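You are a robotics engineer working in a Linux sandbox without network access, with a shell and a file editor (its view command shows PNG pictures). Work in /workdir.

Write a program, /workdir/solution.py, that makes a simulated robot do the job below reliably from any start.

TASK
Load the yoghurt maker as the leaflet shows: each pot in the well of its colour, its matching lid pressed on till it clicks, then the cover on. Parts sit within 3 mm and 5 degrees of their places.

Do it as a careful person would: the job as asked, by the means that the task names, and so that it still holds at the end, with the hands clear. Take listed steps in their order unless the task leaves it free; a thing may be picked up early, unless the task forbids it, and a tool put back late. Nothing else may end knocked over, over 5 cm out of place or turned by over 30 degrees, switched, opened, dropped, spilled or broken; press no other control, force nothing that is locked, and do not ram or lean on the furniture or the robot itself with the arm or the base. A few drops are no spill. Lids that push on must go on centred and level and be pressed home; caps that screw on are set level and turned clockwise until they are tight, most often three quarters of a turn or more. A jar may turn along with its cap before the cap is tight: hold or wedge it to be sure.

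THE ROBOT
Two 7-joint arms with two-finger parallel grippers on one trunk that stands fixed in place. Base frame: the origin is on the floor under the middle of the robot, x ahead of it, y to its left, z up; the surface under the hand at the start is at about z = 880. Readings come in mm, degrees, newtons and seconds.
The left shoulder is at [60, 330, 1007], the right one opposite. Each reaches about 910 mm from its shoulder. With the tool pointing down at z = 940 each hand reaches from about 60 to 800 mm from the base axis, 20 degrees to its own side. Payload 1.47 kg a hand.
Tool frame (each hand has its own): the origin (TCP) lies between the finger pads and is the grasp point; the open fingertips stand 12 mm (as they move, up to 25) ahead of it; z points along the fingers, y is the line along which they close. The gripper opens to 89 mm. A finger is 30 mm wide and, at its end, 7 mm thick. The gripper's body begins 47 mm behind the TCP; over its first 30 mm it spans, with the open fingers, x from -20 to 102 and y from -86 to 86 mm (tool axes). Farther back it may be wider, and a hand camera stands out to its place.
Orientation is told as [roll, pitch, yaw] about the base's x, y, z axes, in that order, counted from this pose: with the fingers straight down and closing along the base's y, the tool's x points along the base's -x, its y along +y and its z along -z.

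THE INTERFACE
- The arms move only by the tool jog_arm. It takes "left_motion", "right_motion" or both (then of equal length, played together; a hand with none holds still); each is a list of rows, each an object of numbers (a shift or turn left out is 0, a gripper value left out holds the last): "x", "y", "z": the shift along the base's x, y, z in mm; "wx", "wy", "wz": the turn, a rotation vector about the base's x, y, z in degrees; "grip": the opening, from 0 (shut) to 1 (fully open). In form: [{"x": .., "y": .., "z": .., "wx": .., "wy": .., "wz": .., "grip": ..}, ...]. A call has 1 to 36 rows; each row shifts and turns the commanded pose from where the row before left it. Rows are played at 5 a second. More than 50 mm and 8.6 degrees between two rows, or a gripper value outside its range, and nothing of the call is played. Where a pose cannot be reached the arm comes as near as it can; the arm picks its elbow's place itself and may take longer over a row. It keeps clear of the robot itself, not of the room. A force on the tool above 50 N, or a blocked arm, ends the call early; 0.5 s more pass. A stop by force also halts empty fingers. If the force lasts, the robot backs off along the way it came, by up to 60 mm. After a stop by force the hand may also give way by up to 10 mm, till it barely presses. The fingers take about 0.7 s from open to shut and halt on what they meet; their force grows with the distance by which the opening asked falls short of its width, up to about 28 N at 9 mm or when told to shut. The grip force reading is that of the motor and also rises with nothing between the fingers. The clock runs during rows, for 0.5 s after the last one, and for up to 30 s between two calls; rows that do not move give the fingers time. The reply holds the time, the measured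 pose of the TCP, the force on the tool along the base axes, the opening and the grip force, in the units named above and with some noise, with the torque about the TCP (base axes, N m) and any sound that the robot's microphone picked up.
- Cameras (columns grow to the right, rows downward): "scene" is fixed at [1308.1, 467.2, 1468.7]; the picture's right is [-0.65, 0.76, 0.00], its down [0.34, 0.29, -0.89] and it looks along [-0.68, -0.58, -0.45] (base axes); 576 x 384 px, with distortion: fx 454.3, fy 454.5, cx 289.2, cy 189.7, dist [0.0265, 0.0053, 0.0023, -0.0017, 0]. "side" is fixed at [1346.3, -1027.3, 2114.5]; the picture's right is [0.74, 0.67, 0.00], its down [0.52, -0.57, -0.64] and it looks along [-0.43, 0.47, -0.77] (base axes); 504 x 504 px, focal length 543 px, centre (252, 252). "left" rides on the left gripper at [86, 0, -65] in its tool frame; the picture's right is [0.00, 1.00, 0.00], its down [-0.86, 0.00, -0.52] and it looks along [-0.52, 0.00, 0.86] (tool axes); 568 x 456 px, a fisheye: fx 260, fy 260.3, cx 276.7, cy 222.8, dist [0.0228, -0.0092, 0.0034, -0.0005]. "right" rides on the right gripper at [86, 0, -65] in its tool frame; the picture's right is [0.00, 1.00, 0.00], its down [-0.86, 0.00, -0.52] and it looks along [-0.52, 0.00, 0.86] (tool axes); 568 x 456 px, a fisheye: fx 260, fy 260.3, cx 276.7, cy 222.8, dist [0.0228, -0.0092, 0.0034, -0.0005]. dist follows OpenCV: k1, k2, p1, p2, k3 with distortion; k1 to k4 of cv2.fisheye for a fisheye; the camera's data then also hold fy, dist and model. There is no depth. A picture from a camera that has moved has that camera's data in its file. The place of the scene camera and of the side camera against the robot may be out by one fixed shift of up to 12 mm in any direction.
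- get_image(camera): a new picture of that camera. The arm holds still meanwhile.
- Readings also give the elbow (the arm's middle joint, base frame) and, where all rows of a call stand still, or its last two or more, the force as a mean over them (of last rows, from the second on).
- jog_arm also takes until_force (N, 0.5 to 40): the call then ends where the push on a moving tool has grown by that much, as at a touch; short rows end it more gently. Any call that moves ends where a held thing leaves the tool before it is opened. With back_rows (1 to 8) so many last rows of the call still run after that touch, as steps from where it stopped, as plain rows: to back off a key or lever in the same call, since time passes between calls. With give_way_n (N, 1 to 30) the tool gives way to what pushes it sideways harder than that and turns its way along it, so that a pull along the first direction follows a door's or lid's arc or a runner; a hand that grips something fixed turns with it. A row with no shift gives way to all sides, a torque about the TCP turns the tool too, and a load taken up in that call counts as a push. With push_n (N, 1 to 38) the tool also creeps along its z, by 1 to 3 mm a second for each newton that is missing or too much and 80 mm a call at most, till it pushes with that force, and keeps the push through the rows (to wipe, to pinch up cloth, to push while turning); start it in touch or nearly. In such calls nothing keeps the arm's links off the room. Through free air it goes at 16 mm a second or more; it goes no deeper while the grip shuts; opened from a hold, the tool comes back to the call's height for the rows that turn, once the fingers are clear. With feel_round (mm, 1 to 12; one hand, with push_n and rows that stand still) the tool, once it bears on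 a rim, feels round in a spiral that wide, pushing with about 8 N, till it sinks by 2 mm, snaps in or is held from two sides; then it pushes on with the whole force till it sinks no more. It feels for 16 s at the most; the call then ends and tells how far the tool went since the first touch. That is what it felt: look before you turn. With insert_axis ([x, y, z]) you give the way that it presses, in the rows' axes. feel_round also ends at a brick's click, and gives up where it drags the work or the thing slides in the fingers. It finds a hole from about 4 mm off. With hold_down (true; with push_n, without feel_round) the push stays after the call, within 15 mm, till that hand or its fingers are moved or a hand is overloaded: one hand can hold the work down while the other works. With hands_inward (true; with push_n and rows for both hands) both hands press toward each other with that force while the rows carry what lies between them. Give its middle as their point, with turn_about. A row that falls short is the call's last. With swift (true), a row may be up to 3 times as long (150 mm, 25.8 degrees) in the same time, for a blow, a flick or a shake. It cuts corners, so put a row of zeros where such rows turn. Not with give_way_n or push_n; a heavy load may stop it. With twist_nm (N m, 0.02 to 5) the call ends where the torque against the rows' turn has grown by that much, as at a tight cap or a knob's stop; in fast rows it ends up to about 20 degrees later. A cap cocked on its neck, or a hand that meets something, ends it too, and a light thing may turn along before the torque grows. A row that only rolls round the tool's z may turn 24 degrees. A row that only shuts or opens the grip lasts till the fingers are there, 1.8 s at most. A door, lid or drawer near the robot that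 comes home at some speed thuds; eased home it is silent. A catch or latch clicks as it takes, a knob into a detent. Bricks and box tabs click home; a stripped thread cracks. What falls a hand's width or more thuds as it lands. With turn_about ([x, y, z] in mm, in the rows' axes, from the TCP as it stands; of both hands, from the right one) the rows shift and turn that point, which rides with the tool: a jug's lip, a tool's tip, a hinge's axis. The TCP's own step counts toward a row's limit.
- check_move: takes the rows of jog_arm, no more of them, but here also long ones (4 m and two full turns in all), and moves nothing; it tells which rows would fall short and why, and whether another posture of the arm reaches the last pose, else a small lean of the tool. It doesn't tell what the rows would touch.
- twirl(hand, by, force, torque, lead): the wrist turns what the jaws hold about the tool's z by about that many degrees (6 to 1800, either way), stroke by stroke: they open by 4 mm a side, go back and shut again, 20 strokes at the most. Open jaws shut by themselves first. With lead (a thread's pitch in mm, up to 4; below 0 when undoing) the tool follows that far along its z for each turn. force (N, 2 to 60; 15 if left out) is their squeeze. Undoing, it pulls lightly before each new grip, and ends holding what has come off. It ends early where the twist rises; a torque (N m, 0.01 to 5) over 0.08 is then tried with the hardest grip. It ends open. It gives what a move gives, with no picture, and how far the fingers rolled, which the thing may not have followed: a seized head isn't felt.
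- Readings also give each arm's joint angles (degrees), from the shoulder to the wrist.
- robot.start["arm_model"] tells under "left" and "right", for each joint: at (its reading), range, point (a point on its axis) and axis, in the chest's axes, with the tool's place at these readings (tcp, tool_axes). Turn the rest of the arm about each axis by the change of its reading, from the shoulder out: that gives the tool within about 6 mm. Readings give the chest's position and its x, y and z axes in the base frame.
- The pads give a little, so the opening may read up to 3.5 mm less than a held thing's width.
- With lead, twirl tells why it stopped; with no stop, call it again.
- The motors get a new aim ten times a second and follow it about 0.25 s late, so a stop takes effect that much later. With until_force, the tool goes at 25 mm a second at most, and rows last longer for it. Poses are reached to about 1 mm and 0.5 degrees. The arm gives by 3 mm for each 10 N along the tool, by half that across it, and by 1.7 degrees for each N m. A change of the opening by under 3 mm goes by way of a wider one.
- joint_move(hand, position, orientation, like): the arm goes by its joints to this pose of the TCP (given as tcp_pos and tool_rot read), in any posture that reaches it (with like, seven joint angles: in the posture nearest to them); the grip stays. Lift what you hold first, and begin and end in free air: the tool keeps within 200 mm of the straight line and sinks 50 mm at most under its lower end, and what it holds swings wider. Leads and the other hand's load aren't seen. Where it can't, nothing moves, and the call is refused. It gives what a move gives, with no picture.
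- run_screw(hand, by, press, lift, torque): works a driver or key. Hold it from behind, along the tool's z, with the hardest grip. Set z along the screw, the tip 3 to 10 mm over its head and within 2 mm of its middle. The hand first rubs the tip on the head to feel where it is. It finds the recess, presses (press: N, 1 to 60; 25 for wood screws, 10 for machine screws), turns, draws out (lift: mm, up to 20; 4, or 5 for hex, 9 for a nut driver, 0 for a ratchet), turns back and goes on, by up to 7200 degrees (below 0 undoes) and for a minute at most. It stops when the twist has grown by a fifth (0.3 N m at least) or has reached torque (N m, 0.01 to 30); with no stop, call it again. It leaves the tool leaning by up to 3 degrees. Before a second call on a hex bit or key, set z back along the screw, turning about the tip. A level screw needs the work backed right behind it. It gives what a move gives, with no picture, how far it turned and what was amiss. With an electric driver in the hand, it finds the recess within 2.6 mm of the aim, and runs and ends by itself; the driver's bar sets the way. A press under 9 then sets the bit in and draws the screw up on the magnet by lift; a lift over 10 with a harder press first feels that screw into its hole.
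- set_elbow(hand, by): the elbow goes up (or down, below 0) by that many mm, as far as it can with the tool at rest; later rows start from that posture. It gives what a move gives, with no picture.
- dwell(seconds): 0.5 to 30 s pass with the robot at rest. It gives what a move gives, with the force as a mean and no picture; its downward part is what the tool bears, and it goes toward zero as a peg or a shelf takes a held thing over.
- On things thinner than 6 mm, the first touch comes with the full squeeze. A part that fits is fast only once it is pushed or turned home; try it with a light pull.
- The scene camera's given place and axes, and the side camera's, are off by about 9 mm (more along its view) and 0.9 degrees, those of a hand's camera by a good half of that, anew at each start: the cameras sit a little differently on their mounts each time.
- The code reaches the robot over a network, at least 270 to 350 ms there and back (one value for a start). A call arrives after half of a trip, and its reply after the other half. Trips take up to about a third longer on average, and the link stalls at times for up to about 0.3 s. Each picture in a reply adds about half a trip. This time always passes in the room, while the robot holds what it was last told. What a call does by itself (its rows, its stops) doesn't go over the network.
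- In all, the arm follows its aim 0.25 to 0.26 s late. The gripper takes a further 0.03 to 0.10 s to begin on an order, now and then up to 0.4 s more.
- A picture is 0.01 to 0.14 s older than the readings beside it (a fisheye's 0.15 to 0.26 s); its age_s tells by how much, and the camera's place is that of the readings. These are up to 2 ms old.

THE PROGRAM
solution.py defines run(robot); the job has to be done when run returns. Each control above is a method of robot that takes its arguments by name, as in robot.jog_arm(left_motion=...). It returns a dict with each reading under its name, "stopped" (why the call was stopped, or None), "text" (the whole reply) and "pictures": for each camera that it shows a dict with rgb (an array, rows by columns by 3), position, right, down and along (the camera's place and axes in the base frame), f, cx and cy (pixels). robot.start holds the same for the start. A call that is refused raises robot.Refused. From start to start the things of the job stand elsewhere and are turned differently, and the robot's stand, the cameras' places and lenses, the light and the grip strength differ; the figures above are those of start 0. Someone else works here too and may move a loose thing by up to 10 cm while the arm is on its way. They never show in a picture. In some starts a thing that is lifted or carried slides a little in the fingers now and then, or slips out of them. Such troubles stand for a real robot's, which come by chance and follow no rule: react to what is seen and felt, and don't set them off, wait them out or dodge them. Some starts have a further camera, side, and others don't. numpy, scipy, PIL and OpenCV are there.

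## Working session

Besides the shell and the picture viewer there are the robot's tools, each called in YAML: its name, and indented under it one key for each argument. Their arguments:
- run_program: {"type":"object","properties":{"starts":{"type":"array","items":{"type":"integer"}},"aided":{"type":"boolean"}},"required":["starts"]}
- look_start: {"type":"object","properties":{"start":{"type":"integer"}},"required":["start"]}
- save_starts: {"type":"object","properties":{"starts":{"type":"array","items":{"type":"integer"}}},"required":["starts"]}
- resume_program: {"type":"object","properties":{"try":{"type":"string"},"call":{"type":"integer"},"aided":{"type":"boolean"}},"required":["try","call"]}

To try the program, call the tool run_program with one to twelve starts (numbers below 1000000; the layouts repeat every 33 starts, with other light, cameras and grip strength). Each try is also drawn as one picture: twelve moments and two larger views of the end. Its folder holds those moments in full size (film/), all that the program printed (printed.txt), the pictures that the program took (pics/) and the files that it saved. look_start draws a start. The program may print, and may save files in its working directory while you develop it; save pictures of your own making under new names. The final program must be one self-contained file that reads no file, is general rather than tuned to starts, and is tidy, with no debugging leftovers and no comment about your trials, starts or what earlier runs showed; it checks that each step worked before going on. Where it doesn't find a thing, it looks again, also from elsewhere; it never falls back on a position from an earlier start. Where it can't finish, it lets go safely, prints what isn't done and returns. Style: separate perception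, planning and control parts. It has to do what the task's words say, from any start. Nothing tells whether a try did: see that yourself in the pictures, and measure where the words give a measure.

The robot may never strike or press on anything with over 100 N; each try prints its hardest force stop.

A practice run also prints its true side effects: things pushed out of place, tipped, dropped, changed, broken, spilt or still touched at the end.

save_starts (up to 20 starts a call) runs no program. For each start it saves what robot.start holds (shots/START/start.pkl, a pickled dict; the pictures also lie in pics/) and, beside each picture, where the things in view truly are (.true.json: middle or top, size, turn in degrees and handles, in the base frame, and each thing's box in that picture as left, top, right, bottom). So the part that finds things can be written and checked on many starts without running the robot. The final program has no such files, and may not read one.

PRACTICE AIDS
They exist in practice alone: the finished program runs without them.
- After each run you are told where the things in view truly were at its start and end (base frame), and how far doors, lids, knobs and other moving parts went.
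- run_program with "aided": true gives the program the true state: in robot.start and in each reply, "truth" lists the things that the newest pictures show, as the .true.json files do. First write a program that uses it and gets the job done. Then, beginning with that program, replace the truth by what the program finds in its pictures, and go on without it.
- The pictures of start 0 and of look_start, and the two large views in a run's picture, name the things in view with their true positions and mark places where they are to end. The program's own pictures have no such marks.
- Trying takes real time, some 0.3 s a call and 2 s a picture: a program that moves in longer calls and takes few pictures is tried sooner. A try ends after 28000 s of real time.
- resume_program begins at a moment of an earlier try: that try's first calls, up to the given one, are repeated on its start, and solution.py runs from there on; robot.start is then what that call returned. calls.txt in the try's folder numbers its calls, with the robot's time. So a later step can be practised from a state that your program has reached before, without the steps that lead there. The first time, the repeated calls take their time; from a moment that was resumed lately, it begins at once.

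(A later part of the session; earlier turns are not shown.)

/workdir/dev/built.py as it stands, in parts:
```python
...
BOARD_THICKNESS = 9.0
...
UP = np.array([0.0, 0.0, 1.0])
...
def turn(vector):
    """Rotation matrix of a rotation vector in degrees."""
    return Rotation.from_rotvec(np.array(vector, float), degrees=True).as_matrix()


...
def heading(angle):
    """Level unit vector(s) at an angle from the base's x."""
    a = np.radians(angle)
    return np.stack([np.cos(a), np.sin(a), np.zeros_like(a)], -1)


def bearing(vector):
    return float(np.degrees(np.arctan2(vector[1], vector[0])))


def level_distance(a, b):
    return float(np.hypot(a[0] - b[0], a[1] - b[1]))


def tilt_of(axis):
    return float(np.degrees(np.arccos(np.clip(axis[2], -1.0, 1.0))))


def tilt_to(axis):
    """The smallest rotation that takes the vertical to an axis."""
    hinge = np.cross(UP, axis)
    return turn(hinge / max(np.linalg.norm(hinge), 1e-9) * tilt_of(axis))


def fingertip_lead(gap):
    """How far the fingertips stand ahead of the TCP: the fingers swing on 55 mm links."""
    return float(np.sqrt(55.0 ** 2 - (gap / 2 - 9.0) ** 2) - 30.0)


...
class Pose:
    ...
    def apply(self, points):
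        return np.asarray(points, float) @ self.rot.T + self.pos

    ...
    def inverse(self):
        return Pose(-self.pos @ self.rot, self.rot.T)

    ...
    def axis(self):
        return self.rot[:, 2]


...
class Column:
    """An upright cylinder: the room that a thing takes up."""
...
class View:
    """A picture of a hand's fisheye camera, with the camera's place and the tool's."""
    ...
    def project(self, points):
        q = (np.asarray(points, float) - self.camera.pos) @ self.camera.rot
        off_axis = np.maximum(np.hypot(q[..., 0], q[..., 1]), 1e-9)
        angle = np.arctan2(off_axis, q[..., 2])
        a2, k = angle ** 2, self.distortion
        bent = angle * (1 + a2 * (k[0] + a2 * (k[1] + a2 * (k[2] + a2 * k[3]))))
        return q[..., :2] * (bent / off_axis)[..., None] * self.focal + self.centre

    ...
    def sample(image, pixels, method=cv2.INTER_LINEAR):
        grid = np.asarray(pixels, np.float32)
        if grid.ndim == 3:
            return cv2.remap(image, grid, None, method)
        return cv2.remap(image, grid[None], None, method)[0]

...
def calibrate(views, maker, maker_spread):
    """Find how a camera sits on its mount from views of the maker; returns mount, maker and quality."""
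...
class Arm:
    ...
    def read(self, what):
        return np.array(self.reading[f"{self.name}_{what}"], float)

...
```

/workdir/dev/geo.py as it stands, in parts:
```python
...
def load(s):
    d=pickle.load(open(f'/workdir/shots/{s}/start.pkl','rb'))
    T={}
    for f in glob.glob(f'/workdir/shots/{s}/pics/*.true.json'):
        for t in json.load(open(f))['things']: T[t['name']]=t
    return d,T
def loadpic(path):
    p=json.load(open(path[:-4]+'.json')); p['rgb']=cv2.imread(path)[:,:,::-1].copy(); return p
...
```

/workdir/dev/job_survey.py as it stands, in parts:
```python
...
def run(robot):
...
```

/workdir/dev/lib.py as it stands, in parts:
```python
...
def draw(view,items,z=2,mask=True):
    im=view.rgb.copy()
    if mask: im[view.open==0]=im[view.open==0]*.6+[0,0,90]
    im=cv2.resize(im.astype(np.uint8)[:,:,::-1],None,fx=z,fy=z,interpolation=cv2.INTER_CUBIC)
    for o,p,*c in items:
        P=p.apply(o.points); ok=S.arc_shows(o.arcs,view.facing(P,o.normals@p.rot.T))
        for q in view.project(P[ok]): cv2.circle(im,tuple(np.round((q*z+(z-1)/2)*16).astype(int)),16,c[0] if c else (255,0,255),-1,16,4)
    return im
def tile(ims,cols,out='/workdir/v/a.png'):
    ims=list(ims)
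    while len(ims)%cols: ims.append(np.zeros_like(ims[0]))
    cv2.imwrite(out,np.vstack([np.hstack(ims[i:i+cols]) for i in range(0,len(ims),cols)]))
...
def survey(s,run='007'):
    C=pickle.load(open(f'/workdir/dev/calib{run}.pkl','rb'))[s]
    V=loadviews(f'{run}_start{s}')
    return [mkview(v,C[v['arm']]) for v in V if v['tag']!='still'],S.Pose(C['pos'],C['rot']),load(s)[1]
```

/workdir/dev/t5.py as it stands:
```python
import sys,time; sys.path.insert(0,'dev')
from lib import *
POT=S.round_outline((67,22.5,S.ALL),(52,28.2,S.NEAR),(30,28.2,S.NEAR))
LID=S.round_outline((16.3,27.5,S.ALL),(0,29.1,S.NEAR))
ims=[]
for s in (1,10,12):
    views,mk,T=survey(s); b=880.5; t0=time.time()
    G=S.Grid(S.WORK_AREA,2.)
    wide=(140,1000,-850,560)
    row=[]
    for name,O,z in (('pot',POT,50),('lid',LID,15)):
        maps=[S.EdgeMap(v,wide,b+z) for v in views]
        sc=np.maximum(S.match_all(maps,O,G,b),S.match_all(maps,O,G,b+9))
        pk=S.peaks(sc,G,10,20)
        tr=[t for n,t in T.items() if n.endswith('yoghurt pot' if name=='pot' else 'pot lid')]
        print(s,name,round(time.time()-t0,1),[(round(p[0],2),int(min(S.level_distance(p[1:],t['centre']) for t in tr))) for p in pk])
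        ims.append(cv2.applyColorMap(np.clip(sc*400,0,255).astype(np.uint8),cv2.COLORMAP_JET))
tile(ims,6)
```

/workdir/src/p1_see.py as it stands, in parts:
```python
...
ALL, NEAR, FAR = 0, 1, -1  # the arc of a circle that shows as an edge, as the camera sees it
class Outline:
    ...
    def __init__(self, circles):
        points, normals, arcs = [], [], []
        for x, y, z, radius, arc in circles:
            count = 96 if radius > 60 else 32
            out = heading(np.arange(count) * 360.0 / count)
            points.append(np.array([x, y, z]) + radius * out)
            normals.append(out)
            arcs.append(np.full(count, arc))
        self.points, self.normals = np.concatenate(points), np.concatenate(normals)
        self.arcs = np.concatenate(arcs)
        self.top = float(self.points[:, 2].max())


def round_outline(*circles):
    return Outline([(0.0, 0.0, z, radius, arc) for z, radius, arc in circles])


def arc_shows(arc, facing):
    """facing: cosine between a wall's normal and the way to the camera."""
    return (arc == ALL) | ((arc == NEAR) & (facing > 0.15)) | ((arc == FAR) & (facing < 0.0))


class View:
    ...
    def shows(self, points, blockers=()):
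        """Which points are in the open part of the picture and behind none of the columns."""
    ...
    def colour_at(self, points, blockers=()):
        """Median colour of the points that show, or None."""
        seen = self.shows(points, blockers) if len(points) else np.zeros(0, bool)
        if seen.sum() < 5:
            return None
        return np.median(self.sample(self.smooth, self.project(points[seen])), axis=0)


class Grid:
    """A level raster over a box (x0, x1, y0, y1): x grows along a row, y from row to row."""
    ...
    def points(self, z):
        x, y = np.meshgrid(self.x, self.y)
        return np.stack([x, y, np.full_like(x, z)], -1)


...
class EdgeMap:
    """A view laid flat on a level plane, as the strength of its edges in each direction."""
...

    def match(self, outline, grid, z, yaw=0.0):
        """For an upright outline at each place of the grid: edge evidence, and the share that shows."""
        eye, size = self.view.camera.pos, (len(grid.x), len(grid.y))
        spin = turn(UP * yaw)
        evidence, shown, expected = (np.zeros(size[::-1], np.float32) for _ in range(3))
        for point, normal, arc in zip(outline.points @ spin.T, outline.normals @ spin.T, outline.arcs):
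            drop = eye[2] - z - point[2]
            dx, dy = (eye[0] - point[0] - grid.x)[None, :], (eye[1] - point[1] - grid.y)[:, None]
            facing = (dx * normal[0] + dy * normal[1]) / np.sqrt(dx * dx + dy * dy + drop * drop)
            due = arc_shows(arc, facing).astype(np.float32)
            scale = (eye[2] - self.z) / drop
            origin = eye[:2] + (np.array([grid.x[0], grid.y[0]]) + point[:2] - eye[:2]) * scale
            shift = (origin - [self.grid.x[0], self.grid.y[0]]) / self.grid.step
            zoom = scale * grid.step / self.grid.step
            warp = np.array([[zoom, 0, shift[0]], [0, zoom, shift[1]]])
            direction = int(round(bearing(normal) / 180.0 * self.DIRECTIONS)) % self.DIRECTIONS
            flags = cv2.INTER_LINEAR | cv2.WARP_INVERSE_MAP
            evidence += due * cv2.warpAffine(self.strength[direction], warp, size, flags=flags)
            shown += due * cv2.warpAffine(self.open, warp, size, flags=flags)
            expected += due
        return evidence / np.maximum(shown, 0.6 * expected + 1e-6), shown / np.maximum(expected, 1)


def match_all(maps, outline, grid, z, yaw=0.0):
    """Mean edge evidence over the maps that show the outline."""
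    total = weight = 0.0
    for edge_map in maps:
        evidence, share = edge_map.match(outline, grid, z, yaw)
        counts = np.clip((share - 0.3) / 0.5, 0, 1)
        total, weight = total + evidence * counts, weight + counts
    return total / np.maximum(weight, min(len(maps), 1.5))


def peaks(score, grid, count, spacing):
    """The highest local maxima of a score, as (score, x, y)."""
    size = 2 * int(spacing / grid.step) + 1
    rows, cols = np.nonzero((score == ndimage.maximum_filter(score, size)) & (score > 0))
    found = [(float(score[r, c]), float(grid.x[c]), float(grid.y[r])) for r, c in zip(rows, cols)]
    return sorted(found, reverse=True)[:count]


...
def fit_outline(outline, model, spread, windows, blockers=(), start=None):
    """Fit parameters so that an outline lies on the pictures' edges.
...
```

View /workdir/v/a.png

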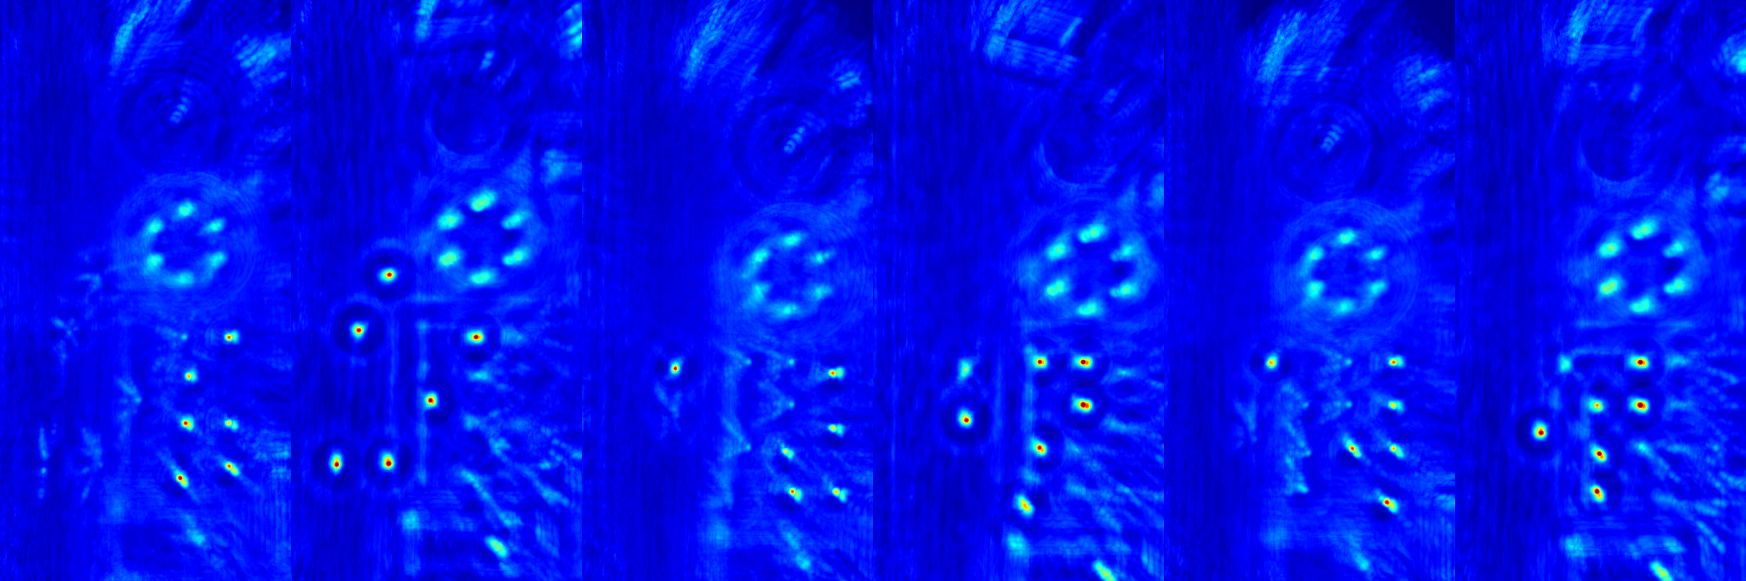

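```bash
cd /workdir; python3 - <<'E'
p=open('src/p1_see.py').read()
old=p[p.index("    def match(self, outline, grid, z, yaw=0.0):"):p.index("def match_all(")]
new='''    def match(self, outline, grid, z, yaw=0.0):
        """For an upright outline at each place of the grid: edge evidence, and the share that shows."""
        eye, size = self.view.camera.pos, (len(grid.x), len(grid.y))
        spin = turn(UP * yaw)
        to_eye = (eye - grid.points(z + outline.top / 2)).astype(np.float32)
        to_eye /= np.linalg.norm(to_eye, axis=-1, keepdims=True)
        to_eye_x, to_eye_y = to_eye[..., 0].copy(), to_eye[..., 1].copy()
        sums, expected = np.zeros((*size[::-1], 2), np.float32), np.zeros(size[::-1], np.float32)
        for point, normal, arc in zip(outline.points @ spin.T, (outline.normals @ spin.T).tolist(), outline.arcs):
            scale = (eye[2] - self.z) / (eye[2] - z - point[2])
            origin = eye[:2] + (np.array([grid.x[0], grid.y[0]]) + point[:2] - eye[:2]) * scale
            shift = (origin - [self.grid.x[0], self.grid.y[0]]) / self.grid.step
            zoom = scale * grid.step / self.grid.step
            direction = int(round(bearing(normal) / 180.0 * self.DIRECTIONS)) % self.DIRECTIONS
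            seen = cv2.warpAffine(self.layers[direction], np.array([[zoom, 0, shift[0]], [0, zoom, shift[1]]]),
                                  size, flags=cv2.INTER_LINEAR | cv2.WARP_INVERSE_MAP)
            due = arc_shows(arc, to_eye_x * normal[0] + to_eye_y * normal[1]).astype(np.uint8)
            cv2.accumulate(seen, sums, due)
            expected += due
        evidence, shown = sums[..., 0], sums[..., 1]
        return evidence / np.maximum(shown, 0.6 * expected + 1e-6), shown / np.maximum(expected, 1)


'''
import time
open('/tmp/p1_old.py','w').write(p)
E
python3 - <<'E'
import cv2, numpy as np, time
a=np.random.rand(700,430).astype(np.float32); M=np.array([[1.1,0,3.3],[0,1.1,4.2]])
for src in (a,np.dstack([a,a]),np.dstack([a,a,a,a]),(a*255).astype(np.uint8)):
    t=time.process_time()
    for i in range(50): cv2.warpAffine(src,M,(290,580),flags=cv2.INTER_LINEAR|cv2.WARP_INVERSE_MAP)
    print(src.shape,src.dtype,(time.process_time()-t)/50*1000)
E
cd /workdir; python3 -c "
import cProfile,pstats,sys
sys.argv=['x']
src=open('dev/t5.py').read().replace('(1,10,12)','(1,)')
cProfile.run(src,'/tmp/prof'); pstats.Stats('/tmp/prof').sort_stats('tottime').print_stats(8)" | tail -16
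```

```text
(700, 430) float32 1.5906934800000005
(700, 430, 2) float32 2.571729759999999
(700, 430, 4) float32 3.9680021000000014
(700, 430) uint8 1.457937439999999
         652484 function calls (634444 primitive calls) in 30.134 seconds

   Ordered by: internal time
   List reduced from 2506 to 8 due to restriction <8>

   ncalls  tottime  percall  cumtime  percall filename:lineno(function)
       60    9.563    0.159   23.896    0.398 /workdir/dev/built.py:263(match)
     9600    9.140    0.001    9.140    0.001 {warpAffine}
     4800    4.594    0.001    4.594    0.001 /workdir/dev/built.py:140(arc_shows)
       30    2.302    0.077    4.704    0.157 /workdir/dev/built.py:246(__init__)
       90    0.991    0.011    1.022    0.011 /workdir/dev/built.py:167(project)
      126    0.723    0.006    0.723    0.006 {method 'reduce' of 'numpy.ufunc' objects}
     4952    0.448    0.000    0.448    0.000 {method 'astype' of 'numpy.ndarray' objects}
```

```bash
cd /workdir; python3 - <<'E'
p=open('src/p1_see.py').read()
p=p.replace("count = 96 if radius > 60 else 32","count = 96 if radius > 60 else 28")
p=p.replace('''            dx, dy = (eye[0] - point[0] - grid.x)[None, :], (eye[1] - point[1] - grid.y)[:, None]
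            facing = (dx * normal[0] + dy * normal[1]) / np.sqrt(dx * dx + dy * dy + drop * drop)
            due = arc_shows(arc, facing).astype(np.float32)
''','''            dx, dy = np.float32(eye[0] - point[0]) - grid.x, np.float32(eye[1] - point[1]) - grid.y[:, None]
            due = arc_shows(arc, (dx * normal[0] + dy * normal[1]) / distance).astype(np.float32)
''').replace('''        for point, normal, arc in zip(outline.points @ spin.T, outline.normals @ spin.T, outline.arcs):
            drop = eye[2] - z - point[2]
''','''        distance = np.linalg.norm(eye - grid.points(z + outline.top / 2), axis=-1).astype(np.float32)
        for point, normal, arc in zip(outline.points @ spin.T, (outline.normals @ spin.T).tolist(), outline.arcs):
''').replace("scale = (eye[2] - self.z) / drop","scale = (eye[2] - self.z) / (eye[2] - z - point[2])")
p=p.replace("        self.top = float(self.points[:, 2].max())\n","        self.top = float(self.points[:, 2].max())\n")
open('src/p1_see.py','w').write(p)
E
cat > src/p2_things.py <<'E'


# ---- pots, lids and the cover

@dataclass(frozen=True, eq=False)
class Kind:
    """A sort of part. Heights count from its foot."""
    name: str
    radius: float
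    height: float
    grip_width: float
    tip_height: float  # where the fingertips end when it is gripped
    outline: Outline
    paint: Outline     # where its colour shows


POT = Kind("pot", 28.2, 72.0, 56.0, 34.0,
           round_outline((67.0, 22.5, ALL), (52.0, 28.2, NEAR), (30.0, 28.2, NEAR)),
           round_outline(*[(z, 28.2, NEAR) for z in (35.0, 39.0, 43.0, 47.0)]))
LID = Kind("lid", 29.1, 16.3, 58.0, 3.0,
           round_outline((16.3, 27.5, ALL), (0.0, 29.1, NEAR)),
           round_outline((16.3, 8.0, ALL), (16.3, 20.0, ALL), (8.0, 29.1, NEAR)))
COVER = Kind("cover", 105.5, 94.4, 34.0, 74.0,
             round_outline((67.0, 105.5, FAR), (0.0, 105.5, NEAR), (0.0, 102.3, FAR),
                           (94.4, 15.0, ALL), (70.5, 15.8, NEAR)),
             round_outline((94.4, 8.0, ALL)))


def tipped(pose, dx, dy, dz, about_x, about_y, pivot):
    """A pose shifted, and tipped about a point at some height on its axis."""
    rot = tilt_to(turn([about_x, about_y, 0.0]) @ pose.axis)
    return Pose(pose.pos + [dx, dy, dz] + pivot * (pose.axis - rot[:, 2]), rot)


def fit_part(kind, views, guess, blockers=(), spread=(6.0, 6.0, 4.0, 5.0, 5.0), windows=(5, 3, 2, 1.5)):
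    def model(v):
        pose = tipped(guess, *v, 0.7 * kind.height)
        return [(view, pose) for view in views]
    values, quality = fit_outline(kind.outline, model, spread, windows, blockers)
    return model(values)[0][1], quality


def search_parts(kind, views, box, bench, count):
    """The places where an outline shows best, standing on the bench or on the board."""
    wide = (box[0] - kind.radius - 50, box[1] + kind.radius + 50, box[2] - kind.radius - 50, box[3] + kind.radius + 50)
    maps = [EdgeMap(view, wide, bench + 0.7 * kind.height) for view in views]
    grid, levels = Grid(box, 3.0), (bench, bench + BOARD_THICKNESS)
    scores = np.array([match_all(maps, kind.outline, grid, z) for z in levels])
    found = []
    for score, x, y in peaks(scores.max(0), grid, count, 20):
        level = scores[:, np.searchsorted(grid.y, y), np.searchsorted(grid.x, x)].argmax()
        found.append((score, Pose(np.array([x, y, levels[level]]))))
    return found


def colour_of(kind, views, pose, blockers=()):
    """The part's colour in the picture, as the median over the views that show it."""
    points, normals = pose.apply(kind.paint.points), kind.paint.normals @ pose.rot.T
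    seen = [view.colour_at(points[arc_shows(kind.paint.arcs, view.facing(points, normals) - 0.15)], blockers)
            for view in views]
    seen = [colour for colour in seen if colour is not None]
    return np.median(seen, axis=0) if seen else None
E
cat > dev/t6.py <<'E'
import sys,time; sys.path.insert(0,'dev')
from lib import *
for s in map(int,sys.argv[1:]):
    views,mk,T=survey(s); b=mk.pos[2]-1; t0=time.time()
    bl=[S.Column(*mk.pos[:2],112,880,930)]
    for K,suffix,n in ((S.POT,'yoghurt pot',6),(S.LID,'pot lid',6),(S.COVER,'cover',1)):
        F=S.search_parts(K,views,S.WORK_AREA,b,n+8)
        F=[f for f in F if S.level_distance(f[1].pos,mk.pos)>112+K.radius-10][:n+2]
        tr=[t for n,t in T.items() if n.endswith(suffix)]
        print(s,K.name,round(time.time()-t0,1)); new=[]
        for sc,g in F:
            p,q=S.fit_part(K,views,g,bl)
            c=p.apply([0,0,K.height/2]); t=min(tr,key=lambda t:S.level_distance(c,t['centre']))
            print('  ',round(sc,2),round(q,2),t['name'][:10].ljust(10),(c-t['centre']).round(1),'tilt',round(S.tilt_of(p.axis),1),t['tilt'],S.colour_of(K,views,p,bl))
            if q>.45: new.append(S.Column(*p.pos[:2],K.radius,p.pos[2],p.pos[2]+K.height))
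        if K is S.POT: bl+=new
E
python3 dev/t6.py 1 12 > /tmp/a.txt & python3 dev/t6.py 10 > /tmp/b.txt; wait; cat /tmp/a.txt /tmp/b.txt
```

```text
1 pot 7.2
   0.6 0.9 pistachio  [0.2 0.4 0.8] tilt 0.4 0 [48.87 94.82 39.56]
   0.57 0.89 strawberry [-0.4  0.1  0.6] tilt 0.9 0 [136.9   56.42  53.44]
   0.49 0.88 lemon yogh [-0.5  0.6  1.1] tilt 0.7 0 [125.66  99.08  22.6 ]
   0.49 0.89 blueberry  [-0.7  0.5  0.9] tilt 0.5 0 [ 57.05  71.39 107.42]
   0.45 0.73 plain yogh [-0.8  0.7  0.7] tilt 1.0 0 [167.99 159.06 155.22]
   0.43 0.86 chocolate  [-0.5  0.7 -0. ] tilt 1.3 0 [74.55 42.6  26.22]
   0.22 0.35 lemon yogh [112.8 -23.5  -9.8] tilt 2.7 0 [19.32  9.41  6.84]
   0.22 0.28 pistachio  [ 37.1 122.5  -7.1] tilt 4.5 0 [32.84 25.07 21.5 ]
1 lid 13.3
   0.67 0.82 blue pot l [-0.4  1.   0.8] tilt 1.1 0 [ 78.13 117.11 200.48]
   0.64 0.94 green pot  [ 0.3 -0.1  0.3] tilt 1.0 0 [109.66 175.95 108.25]
   0.64 0.72 white pot  [-0.   1.2  0.5] tilt 2.5 0 [229.88 229.69 228.95]
   0.64 0.89 yellow pot [-0.4  0.1  0.9] tilt 1.5 0 [212.45 197.16 110.67]
   0.61 0.8 brown pot  [-0.4  0.9  1.4] tilt 1.1 0 [102.47  61.75  42.34]
   0.61 0.86 red pot li [-0.1  0.7  1.3] tilt 0.7 0 [186.36  57.38  54.98]
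   0.32 0.51 blue pot l [211.5 161.    8.9] tilt 6.9 0 [21.97 20.39 19.58]
   0.25 0.44 red pot li [ 380.4 -473.9    6.7] tilt 3.7 0 [121.32 109.35  96.01]
1 cover 39.3
   0.41 0.78 yoghurt ma [ 0.1 -1.4  0.2] tilt 0.4 0 [56.43 59.74 67.46]
   0.16 0.27 yoghurt ma [-14.7 686.5  10. ] tilt 1.2 0 [178.   182.68 159.28]
   0.15 0.29 yoghurt ma [-60.9 868.3   0.8] tilt 0.7 0 [196.5  161.38 116.88]
12 pot 6.6
   0.58 0.91 pistachio  [-1.3  0.1  3.4] tilt 0.6 0 [52.94 99.39 42.52]
   0.53 0.84 lemon yogh [ 0.2 -0.1  2.2] tilt 1.7 0 [203.56 195.4   62.49]
   0.51 0.88 blueberry  [-0.4 -0.   1.7] tilt 0.9 0 [ 75.55  95.14 153.06]
   0.45 0.79 strawberry [-0.4  0.3  1.4] tilt 13.6 14 [179.27  62.03  58.4 ]
   0.44 0.83 chocolate  [-1.2 -0.2  3.1] tilt 0.4 0 [74.39 48.65 35.67]
   0.43 0.7 plain yogh [-1.1  0.2  2. ] tilt 0.2 0 [170.65 174.94 171.93]
   0.23 0.32 pistachio  [-39.4 133.5 -11.5] tilt 5.2 0 [32.98 21.27 14.91]
   0.23 0.24 lemon yogh [-99.1  77.5  -8.9] tilt 3.4 0 [231.75 235.95 239.44]
12 lid 12.7
   0.7 0.98 blue pot l [-0.5  0.1  2. ] tilt 0.4 0 [117.96 157.47 217.6 ]
   0.69 0.89 yellow pot [0.3 0.4 1.1] tilt 2.1 0 [230.09 222.7  136.42]
   0.67 0.93 green pot  [-0.4  0.3  1.7] tilt 0.7 0 [126.56 194.03 132.44]
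   0.66 0.73 white pot  [0.3 0.1 1.9] tilt 3.3 0 [243.04 248.92 254.43]
   0.65 0.8 red pot li [-0.5  0.6  1.7] tilt 0.6 0 [212.78  80.94  78.4 ]
   0.48 0.83 brown pot  [-0.8  0.1  1.7] tilt 1.8 0 [143.8  110.78  98.3 ]
   0.34 0.54 white pot  [133.1 159.7   5.6] tilt 8.3 0 [14.65 11.1   8.2 ]
   0.29 0.48 brown pot  [-61.9 -81.1   2.1] tilt 1.6 0 [143.43 120.59  84.89]
12 cover 38.2
   0.43 0.72 yoghurt ma [ 0.7 -1.6  1.1] tilt 0.3 0 [68.52 80.08 91.09]
   0.19 0.24 yoghurt ma [ 13.5 672.1   2.4] tilt 0.9 0 [156.13 118.07  73.75]
   0.16 0.28 yoghurt ma [-37.7 864.4   0.4] tilt 0.5 0 [185.8  166.22 115.06]
10 pot 6.9
   0.58 0.86 strawberry [-0.6 -0.6  1.3] tilt 1.0 0 [193.07  59.62  52.9 ]
   0.51 0.86 pistachio  [-1.9  0.4  1.8] tilt 0.7 0 [ 84.92 111.59  63.76]
   0.5 0.89 blueberry  [-0.3  0.4  1.2] tilt 0.2 0 [ 71.47  74.7  121.24]
   0.42 0.74 lemon yogh [-0.5  0.9  1.5] tilt 0.9 0 [184.27 163.63  45.49]
   0.4 0.63 plain yogh [-1.2  1.2  1.4] tilt 0.8 0 [170.5  156.89 148.54]
   0.39 0.78 chocolate  [-1.8  0.4  1.5] tilt 1.3 0 [123.95  76.3   51.48]
   0.23 0.37 blueberry  [-80.  -21.4 -12.7] tilt 1.9 0 [239.53 211.54 115.54]
   0.22 0.3 pistachio  [ 28.8 151.  -10.9] tilt 3.9 0 [34.51 24.56 15.58]
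10 lid 12.9
   0.7 0.95 yellow pot [0.2 0.3 0.6] tilt 1.5 0 [240.45 212.19 114.18]
   0.68 0.97 blue pot l [-0.5 -0.2  1.4] tilt 0.8 0 [128.44 153.1  208.88]
   0.65 0.97 red pot li [-0.4 -0.2  1. ] tilt 0.5 0 [225.24 103.7   97.69]
   0.62 0.85 brown pot  [-0.4 -0.9  1.8] tilt 0.3 0 [136.66  76.81  52.27]
   0.61 0.92 green pot  [-0.8 -0.3  1.4] tilt 1.0 0 [145.46 199.46 124.73]
   0.45 0.56 white pot  [ 1.4 -0.5 -4.3] tilt 16.4 15 [248.45 233.62 228.5 ]
   0.36 0.44 brown pot  [  -5.2 -101.4   11.8] tilt 0.6 0 [160.07 116.14  79.96]
   0.33 0.59 white pot  [165.1 133.6   2.2] tilt 8.0 15 [15.95  9.57  6.54]
10 cover 37.7
   0.41 0.76 yoghurt ma [ 0.9 -1.6  0.4] tilt 0.4 0 [87.63 84.8  89.57]
   0.17 0.27 yoghurt ma [-25.  655.8   9.5] tilt 1.8 0 [230.56 230.99 194.64]
   0.17 0.28 yoghurt ma [-57.7 670.1  10. ] tilt 0.5 0 [180.91 152.05  97.35]
```

```bash
cd /workdir; cat > dev/t7.py <<'E'
import sys,time; sys.path.insert(0,'dev')
from lib import *
import os
# calibrate start 0 from run 004
fs=sorted(glob.glob('runs/004_start0/pics/*_right.png'))[1:]
vs=[S.View(loadpic(f),88.7,np.zeros(6)) for f in fs]
if not os.path.exists('dev/c0.pkl'):
    m,mk,q=S.calibrate(vs,S.Pose(np.array([606,-183.35,880]),S.turn([0,0,27.6])),(15,15,3,3)); print(m,mk.pos,q,S.bearing(mk.rot[:,0])); pickle.dump((m,mk.pos,mk.rot),open('dev/c0.pkl','wb'))
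m,mp,mr=pickle.load(open('dev/c0.pkl','rb')); b=mp[2]
def V(n,gap): return S.View(loadpic(f'runs/005_start0/pics/{n:03d}_right.png'),gap,m)
ims=[]
def show(v,K,p):
    im=draw(v,[(K.outline,p)],z=2.5 if K is not S.COVER else 1.2); z=2.5 if K is not S.COVER else 1.2; c=(v.project(p.apply([0,0,K.height*.6]))*z).astype(int)
    im=cv2.copyMakeBorder(im,300,300,300,300,0); ims.append(im[c[1]+60:c[1]+540,c[0]+60:c[0]+540])
for K,n,gap,g in ((S.POT,2,71,(397,-25,b)),(S.POT,4,71,(397,-25,b)),(S.POT,9,55.2,(397,-25,b)),(S.LID,43,67,(523,3,b+9)),(S.LID,46,57.8,(523,3,b+9)),(S.COVER,77,62,(591,-444,b)),(S.COVER,81,35,(591,-444,b))):
    v=V(n,gap); p,q=S.fit_part(K,[v],S.Pose(np.array(g,float))); print(K.name,n,p.pos,p.axis*57.3,round(q,2),'tool',v.tool.pos, (v.tool.inverse()*p).pos); show(v,K,p)
    p,q=S.fit_part(K,[v],S.Pose(np.array(g,float)),spread=(6,6,4,.01,.01)); print('     upright',p.pos,round(q,2))
    p,q=S.fit_part(K,[v],S.Pose(np.array(g,float)),spread=(6,6,.01,.01,.01)); print('     upright on bench',p.pos,round(q,2))
for K,n,gap in ((S.POT,13,55.2),(S.POT,15,55.2),(S.LID,50,57.8),(S.LID,52,57.8),(S.COVER,87,35)):
    v=V(n,gap); g=S.Pose(v.tool.pos-[0,0,K.tip_height+S.fingertip_lead(gap)]); p,q=S.fit_part(K,[v],g); print(K.name,n,p.pos,p.axis*57.3,round(q,2),'tool',v.tool.pos, (v.tool.inverse()*p).pos,p.axis@v.tool.rot*57.3); show(v,K,p)
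tile(ims,4)
E
python3 dev/t7.py
```

```text
[-4.88  0.65 -1.95  0.17  0.   -0.17] [ 605.9  -183.38  877.76] 0.9020165460186143 27.761273719448592
pot 2 [397.54 -24.58 877.9 ] [ 0.08 -0.05 57.3 ] 0.89 tool [ 396.76  -25.01 1001.45] [ -0.85   0.41 123.55]
     upright [397.64 -24.63 877.89] 0.89
     upright on bench [397.71 -24.62 877.76] 0.89
pot 4 [397.37 -24.19 877.77] [ 0.21  0.05 57.3 ] 0.98 tool [397.59 -24.74 980.99] [  0.21   0.51 103.22]
     upright [397.58 -24.15 877.77] 0.98
     upright on bench [397.58 -24.15 877.76] 0.98
pot 9 [396.78 -24.03 878.15] [ 0.16  0.02 57.3 ] 0.95 tool [396.49 -24.27 936.49] [-0.29  0.18 58.34]
     upright [396.94 -24.01 878.12] 0.95
     upright on bench [397.21 -23.99 877.76] 0.95
lid 43 [523.64   3.87 885.31] [ 0.46  0.44 57.3 ] 1.0 tool [522.65   4.03 944.26] [-0.68 -0.22 58.95]
     upright [523.9    3.97 885.09] 1.0
     upright on bench [523.09   4.07 886.76] 0.84
lid 46 [522.82   4.11 887.3 ] [ 0.92  0.53 57.29] 0.97 tool [523.57   4.19 912.89] [ 0.9  -0.11 25.59]
     upright [523.6    4.37 886.55] 0.97
     upright on bench [523.46   4.35 886.76] 0.97
cover 77 [ 590.9  -444.28  877.08] [ 0.13  0.45 57.3 ] 0.75 tool [ 591.36 -444.57 1040.01] [  0.84  -0.58 162.92]
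     upright [ 591.05 -443.56  877.03] 0.75
     upright on bench [ 590.86 -443.74  877.76] 0.78
cover 81 [ 591.1  -444.29  877.42] [-0.06  0.42 57.3 ] 0.66 tool [ 591.1  -443.85  980.2 ] [  0.01  -0.91 102.78]
     upright [ 591.07 -443.55  877.36] 0.72
     upright on bench [ 590.69 -443.68  877.76] 0.64
pot 13 [395.82 -24.66 949.88] [ 0.72  0.63 57.29] 0.45 tool [ 397.58  -24.14 1005.48] [ 1.75 -0.59 55.6 ] [ -0.71   0.7  -57.29]
pot 15 [ 607.38 -111.16  947.15] [ 2.63 -0.31 57.24] 0.63 tool [ 609.28 -111.46 1005.04] [ 1.6   0.16 57.9 ] [ -2.34  -0.14 -57.25]
lid 50 [ 608.5  -112.41  995.12] [ 0.88  0.49 57.29] 0.9 tool [ 609.2  -112.38 1020.83] [ 0.76 -0.14 25.71] [ -1.02   0.71 -57.29]
lid 52 [ 608.13 -110.94  979.32] [ 0.76  0.33 57.29] 0.93 tool [ 608.51 -111.04 1005.34] [ 0.46  0.   26.03] [ -0.91   0.54 -57.29]
cover 87 [ 606.64 -183.09  997.25] [ 0.47 -0.44 57.3 ] 0.48 tool [ 606.25 -182.12 1097.81] [ -0.15  -0.87 100.56] [ -0.61  -0.5  -57.29]
```

View /workdir/v/a.png

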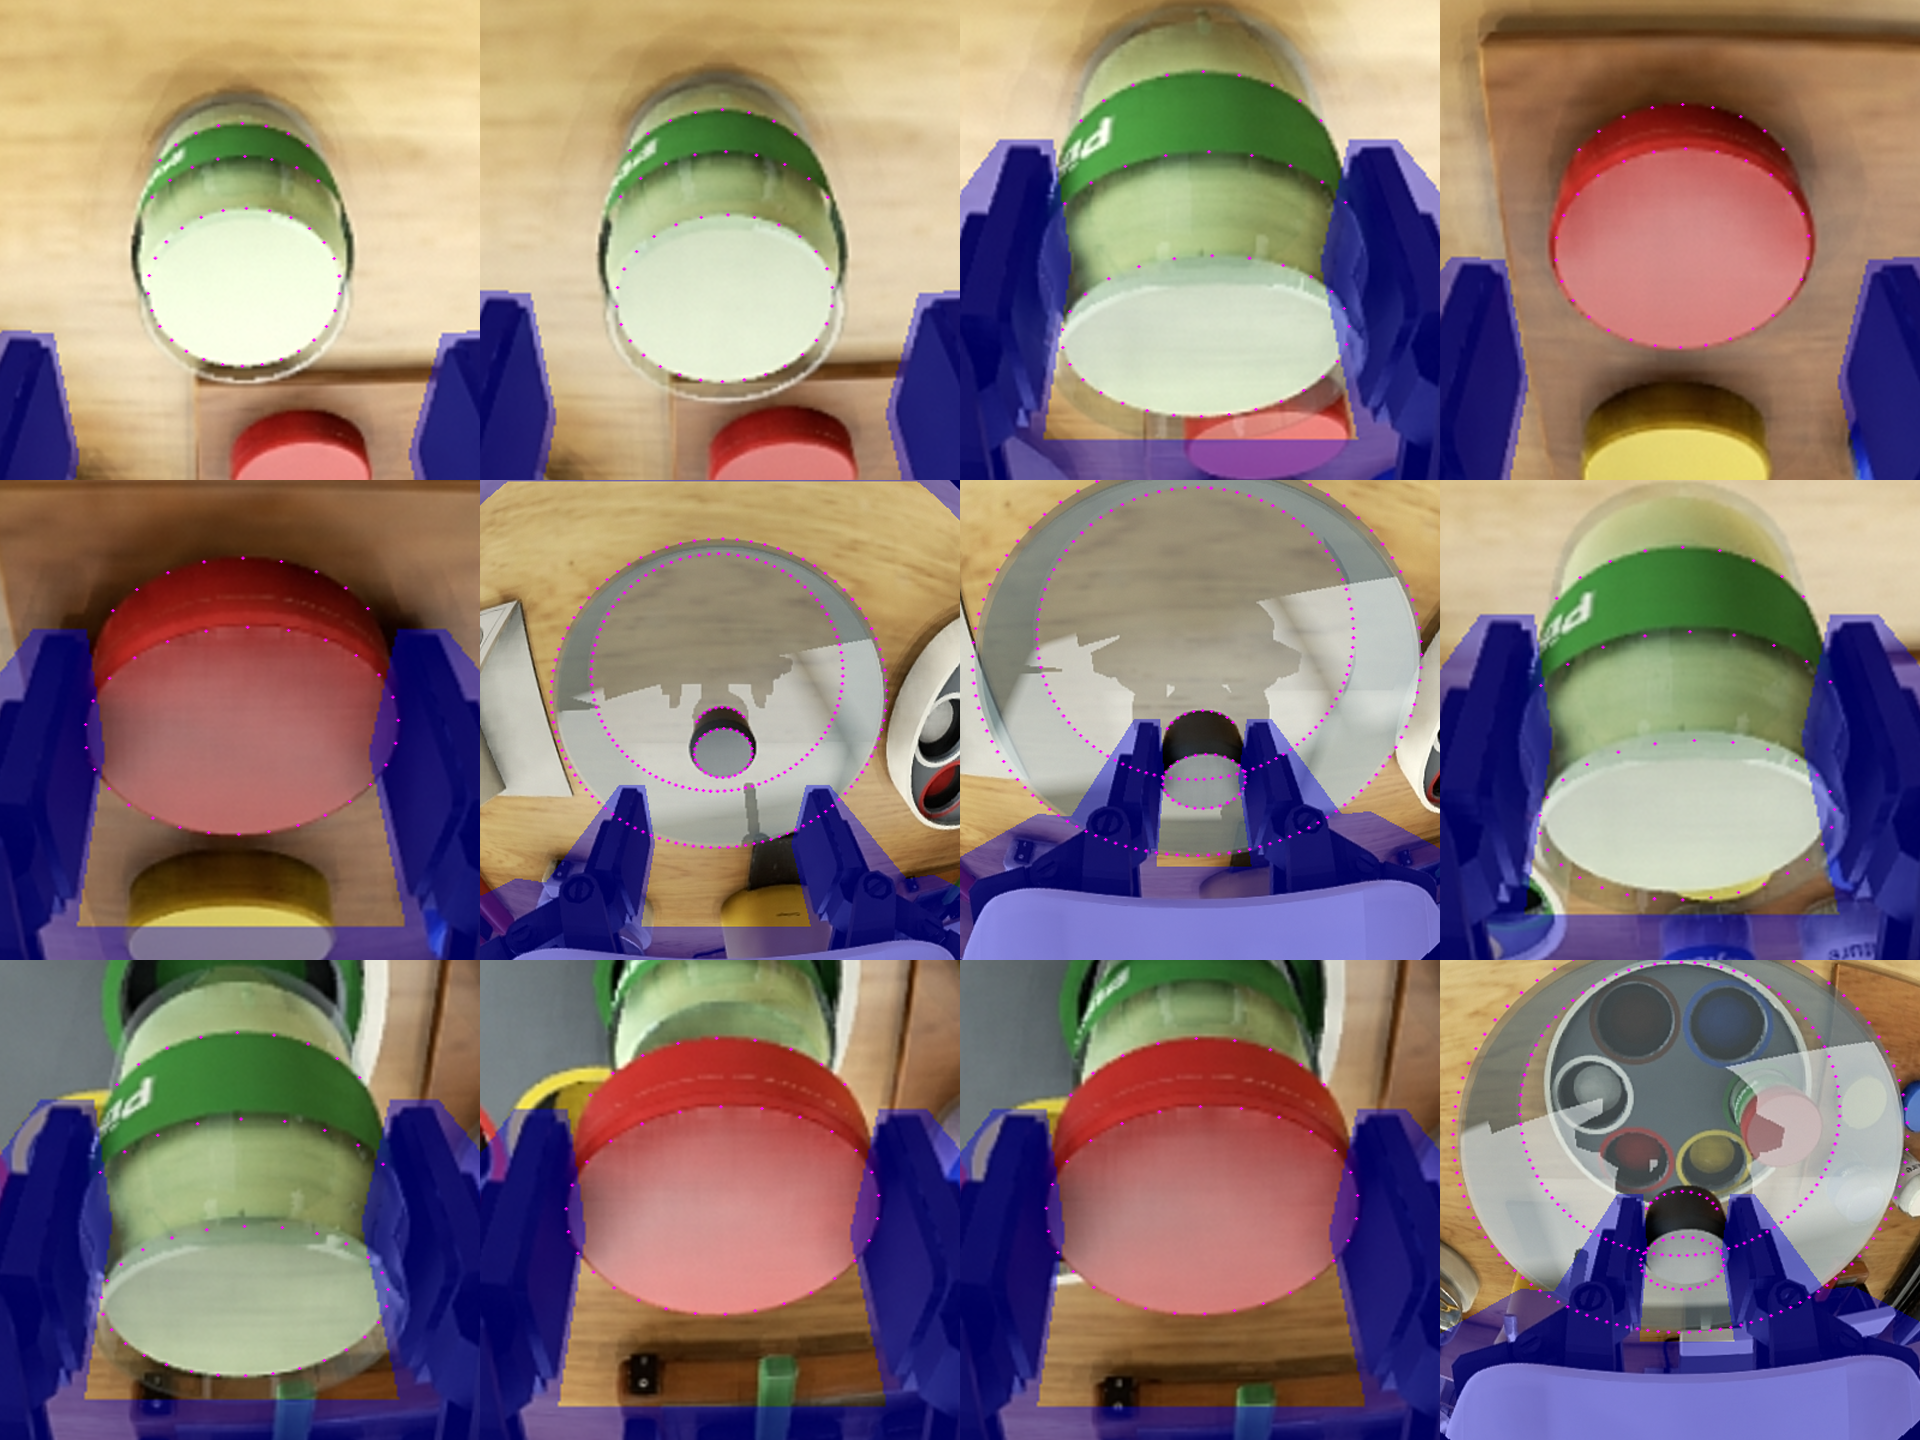

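```bash
cd /workdir; cat > dev/t8.py <<'E'
import sys,time; sys.path.insert(0,'dev')
from lib import *
m,mp,mr=pickle.load(open('dev/c0.pkl','rb')); b=mp[2]
def V(n,gap): return S.View(loadpic(f'runs/005_start0/pics/{n:03d}_right.png'),gap,m)
def rz(v,p,arc,R,Z):
    out=S.heading(np.arange(0,360,4.)); M=np.zeros((len(Z),len(R)))
    gx=cv2.Sobel(v.smooth,cv2.CV_32F,1,0,scale=1/8); gy=cv2.Sobel(v.smooth,cv2.CV_32F,0,1,scale=1/8)
    for i,z in enumerate(Z):
        P=p.apply(R[:,None,None]*out[None]+[0,0,z]); N=out@p.rot.T
        f=v.facing(P,N); ok=(f>.2) if arc==1 else (f<0)
        ok=ok&v.shows(P)
        uv=v.project(P); t=v.project(P+.1*np.cross(p.axis,N))-uv; t/=np.linalg.norm(t,axis=-1,keepdims=True)
        g=v.sample(gx,uv)*t[...,1:2]-v.sample(gy,uv)*t[...,0:1]
        M[i]=np.linalg.norm((g*ok[...,None]).sum(1),axis=-1)/np.maximum(ok.sum(1),8)
    return M
R=np.arange(15,33,.2); Z=np.arange(78,-4,-.2); ims=[]
for arc in (1,-1):
    Ms=[]
    for n,gap in ((2,71),(4,71),(9,55.2),(13,55.2),(15,55.2)):
        v=V(n,gap)
        g=S.Pose(np.array([397.4,-24.3,b])) if n<10 else S.Pose(v.tool.pos-[0,0,58.3])
        p,q=S.fit_part(S.POT,[v],g,spread=(6,6,4,.3,.3)); 
        if arc==1: print(n,p.pos,q,(v.tool.inverse()*p).pos)
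        Ms.append(rz(v,p,arc,R,Z))
    for M in Ms+[np.exp(np.mean(np.log(np.array(Ms)+.5),0))]:
        im=cv2.applyColorMap(np.clip(np.sqrt(M/30)*255,0,255).astype(np.uint8),cv2.COLORMAP_JET); im=cv2.resize(im,None,fx=1.7,fy=2)
        for z in range(0,80,10): im[int((78-z)*10),::4]=255
        for r in (20,25,30): im[::4,int((r-15)*8.5)]=255
        ims.append(im)
tile(ims,12)
E
python3 dev/t8.py
```

```text
2 [397.61 -24.62 877.9 ] 0.8863636363636364 [ -0.92   0.37 123.55]
4 [397.53 -24.15 877.76] 0.9777777777777777 [  0.05   0.56 103.23]
9 [396.91 -24.02 878.13] 0.9512195121951219 [-0.42  0.19 58.37]
13 [397.98 -23.9  947.14] 0.926829268292683 [-0.4   0.17 58.34]
15 [ 609.66 -111.24  946.61] 0.925 [-0.68  0.17 58.42]
```

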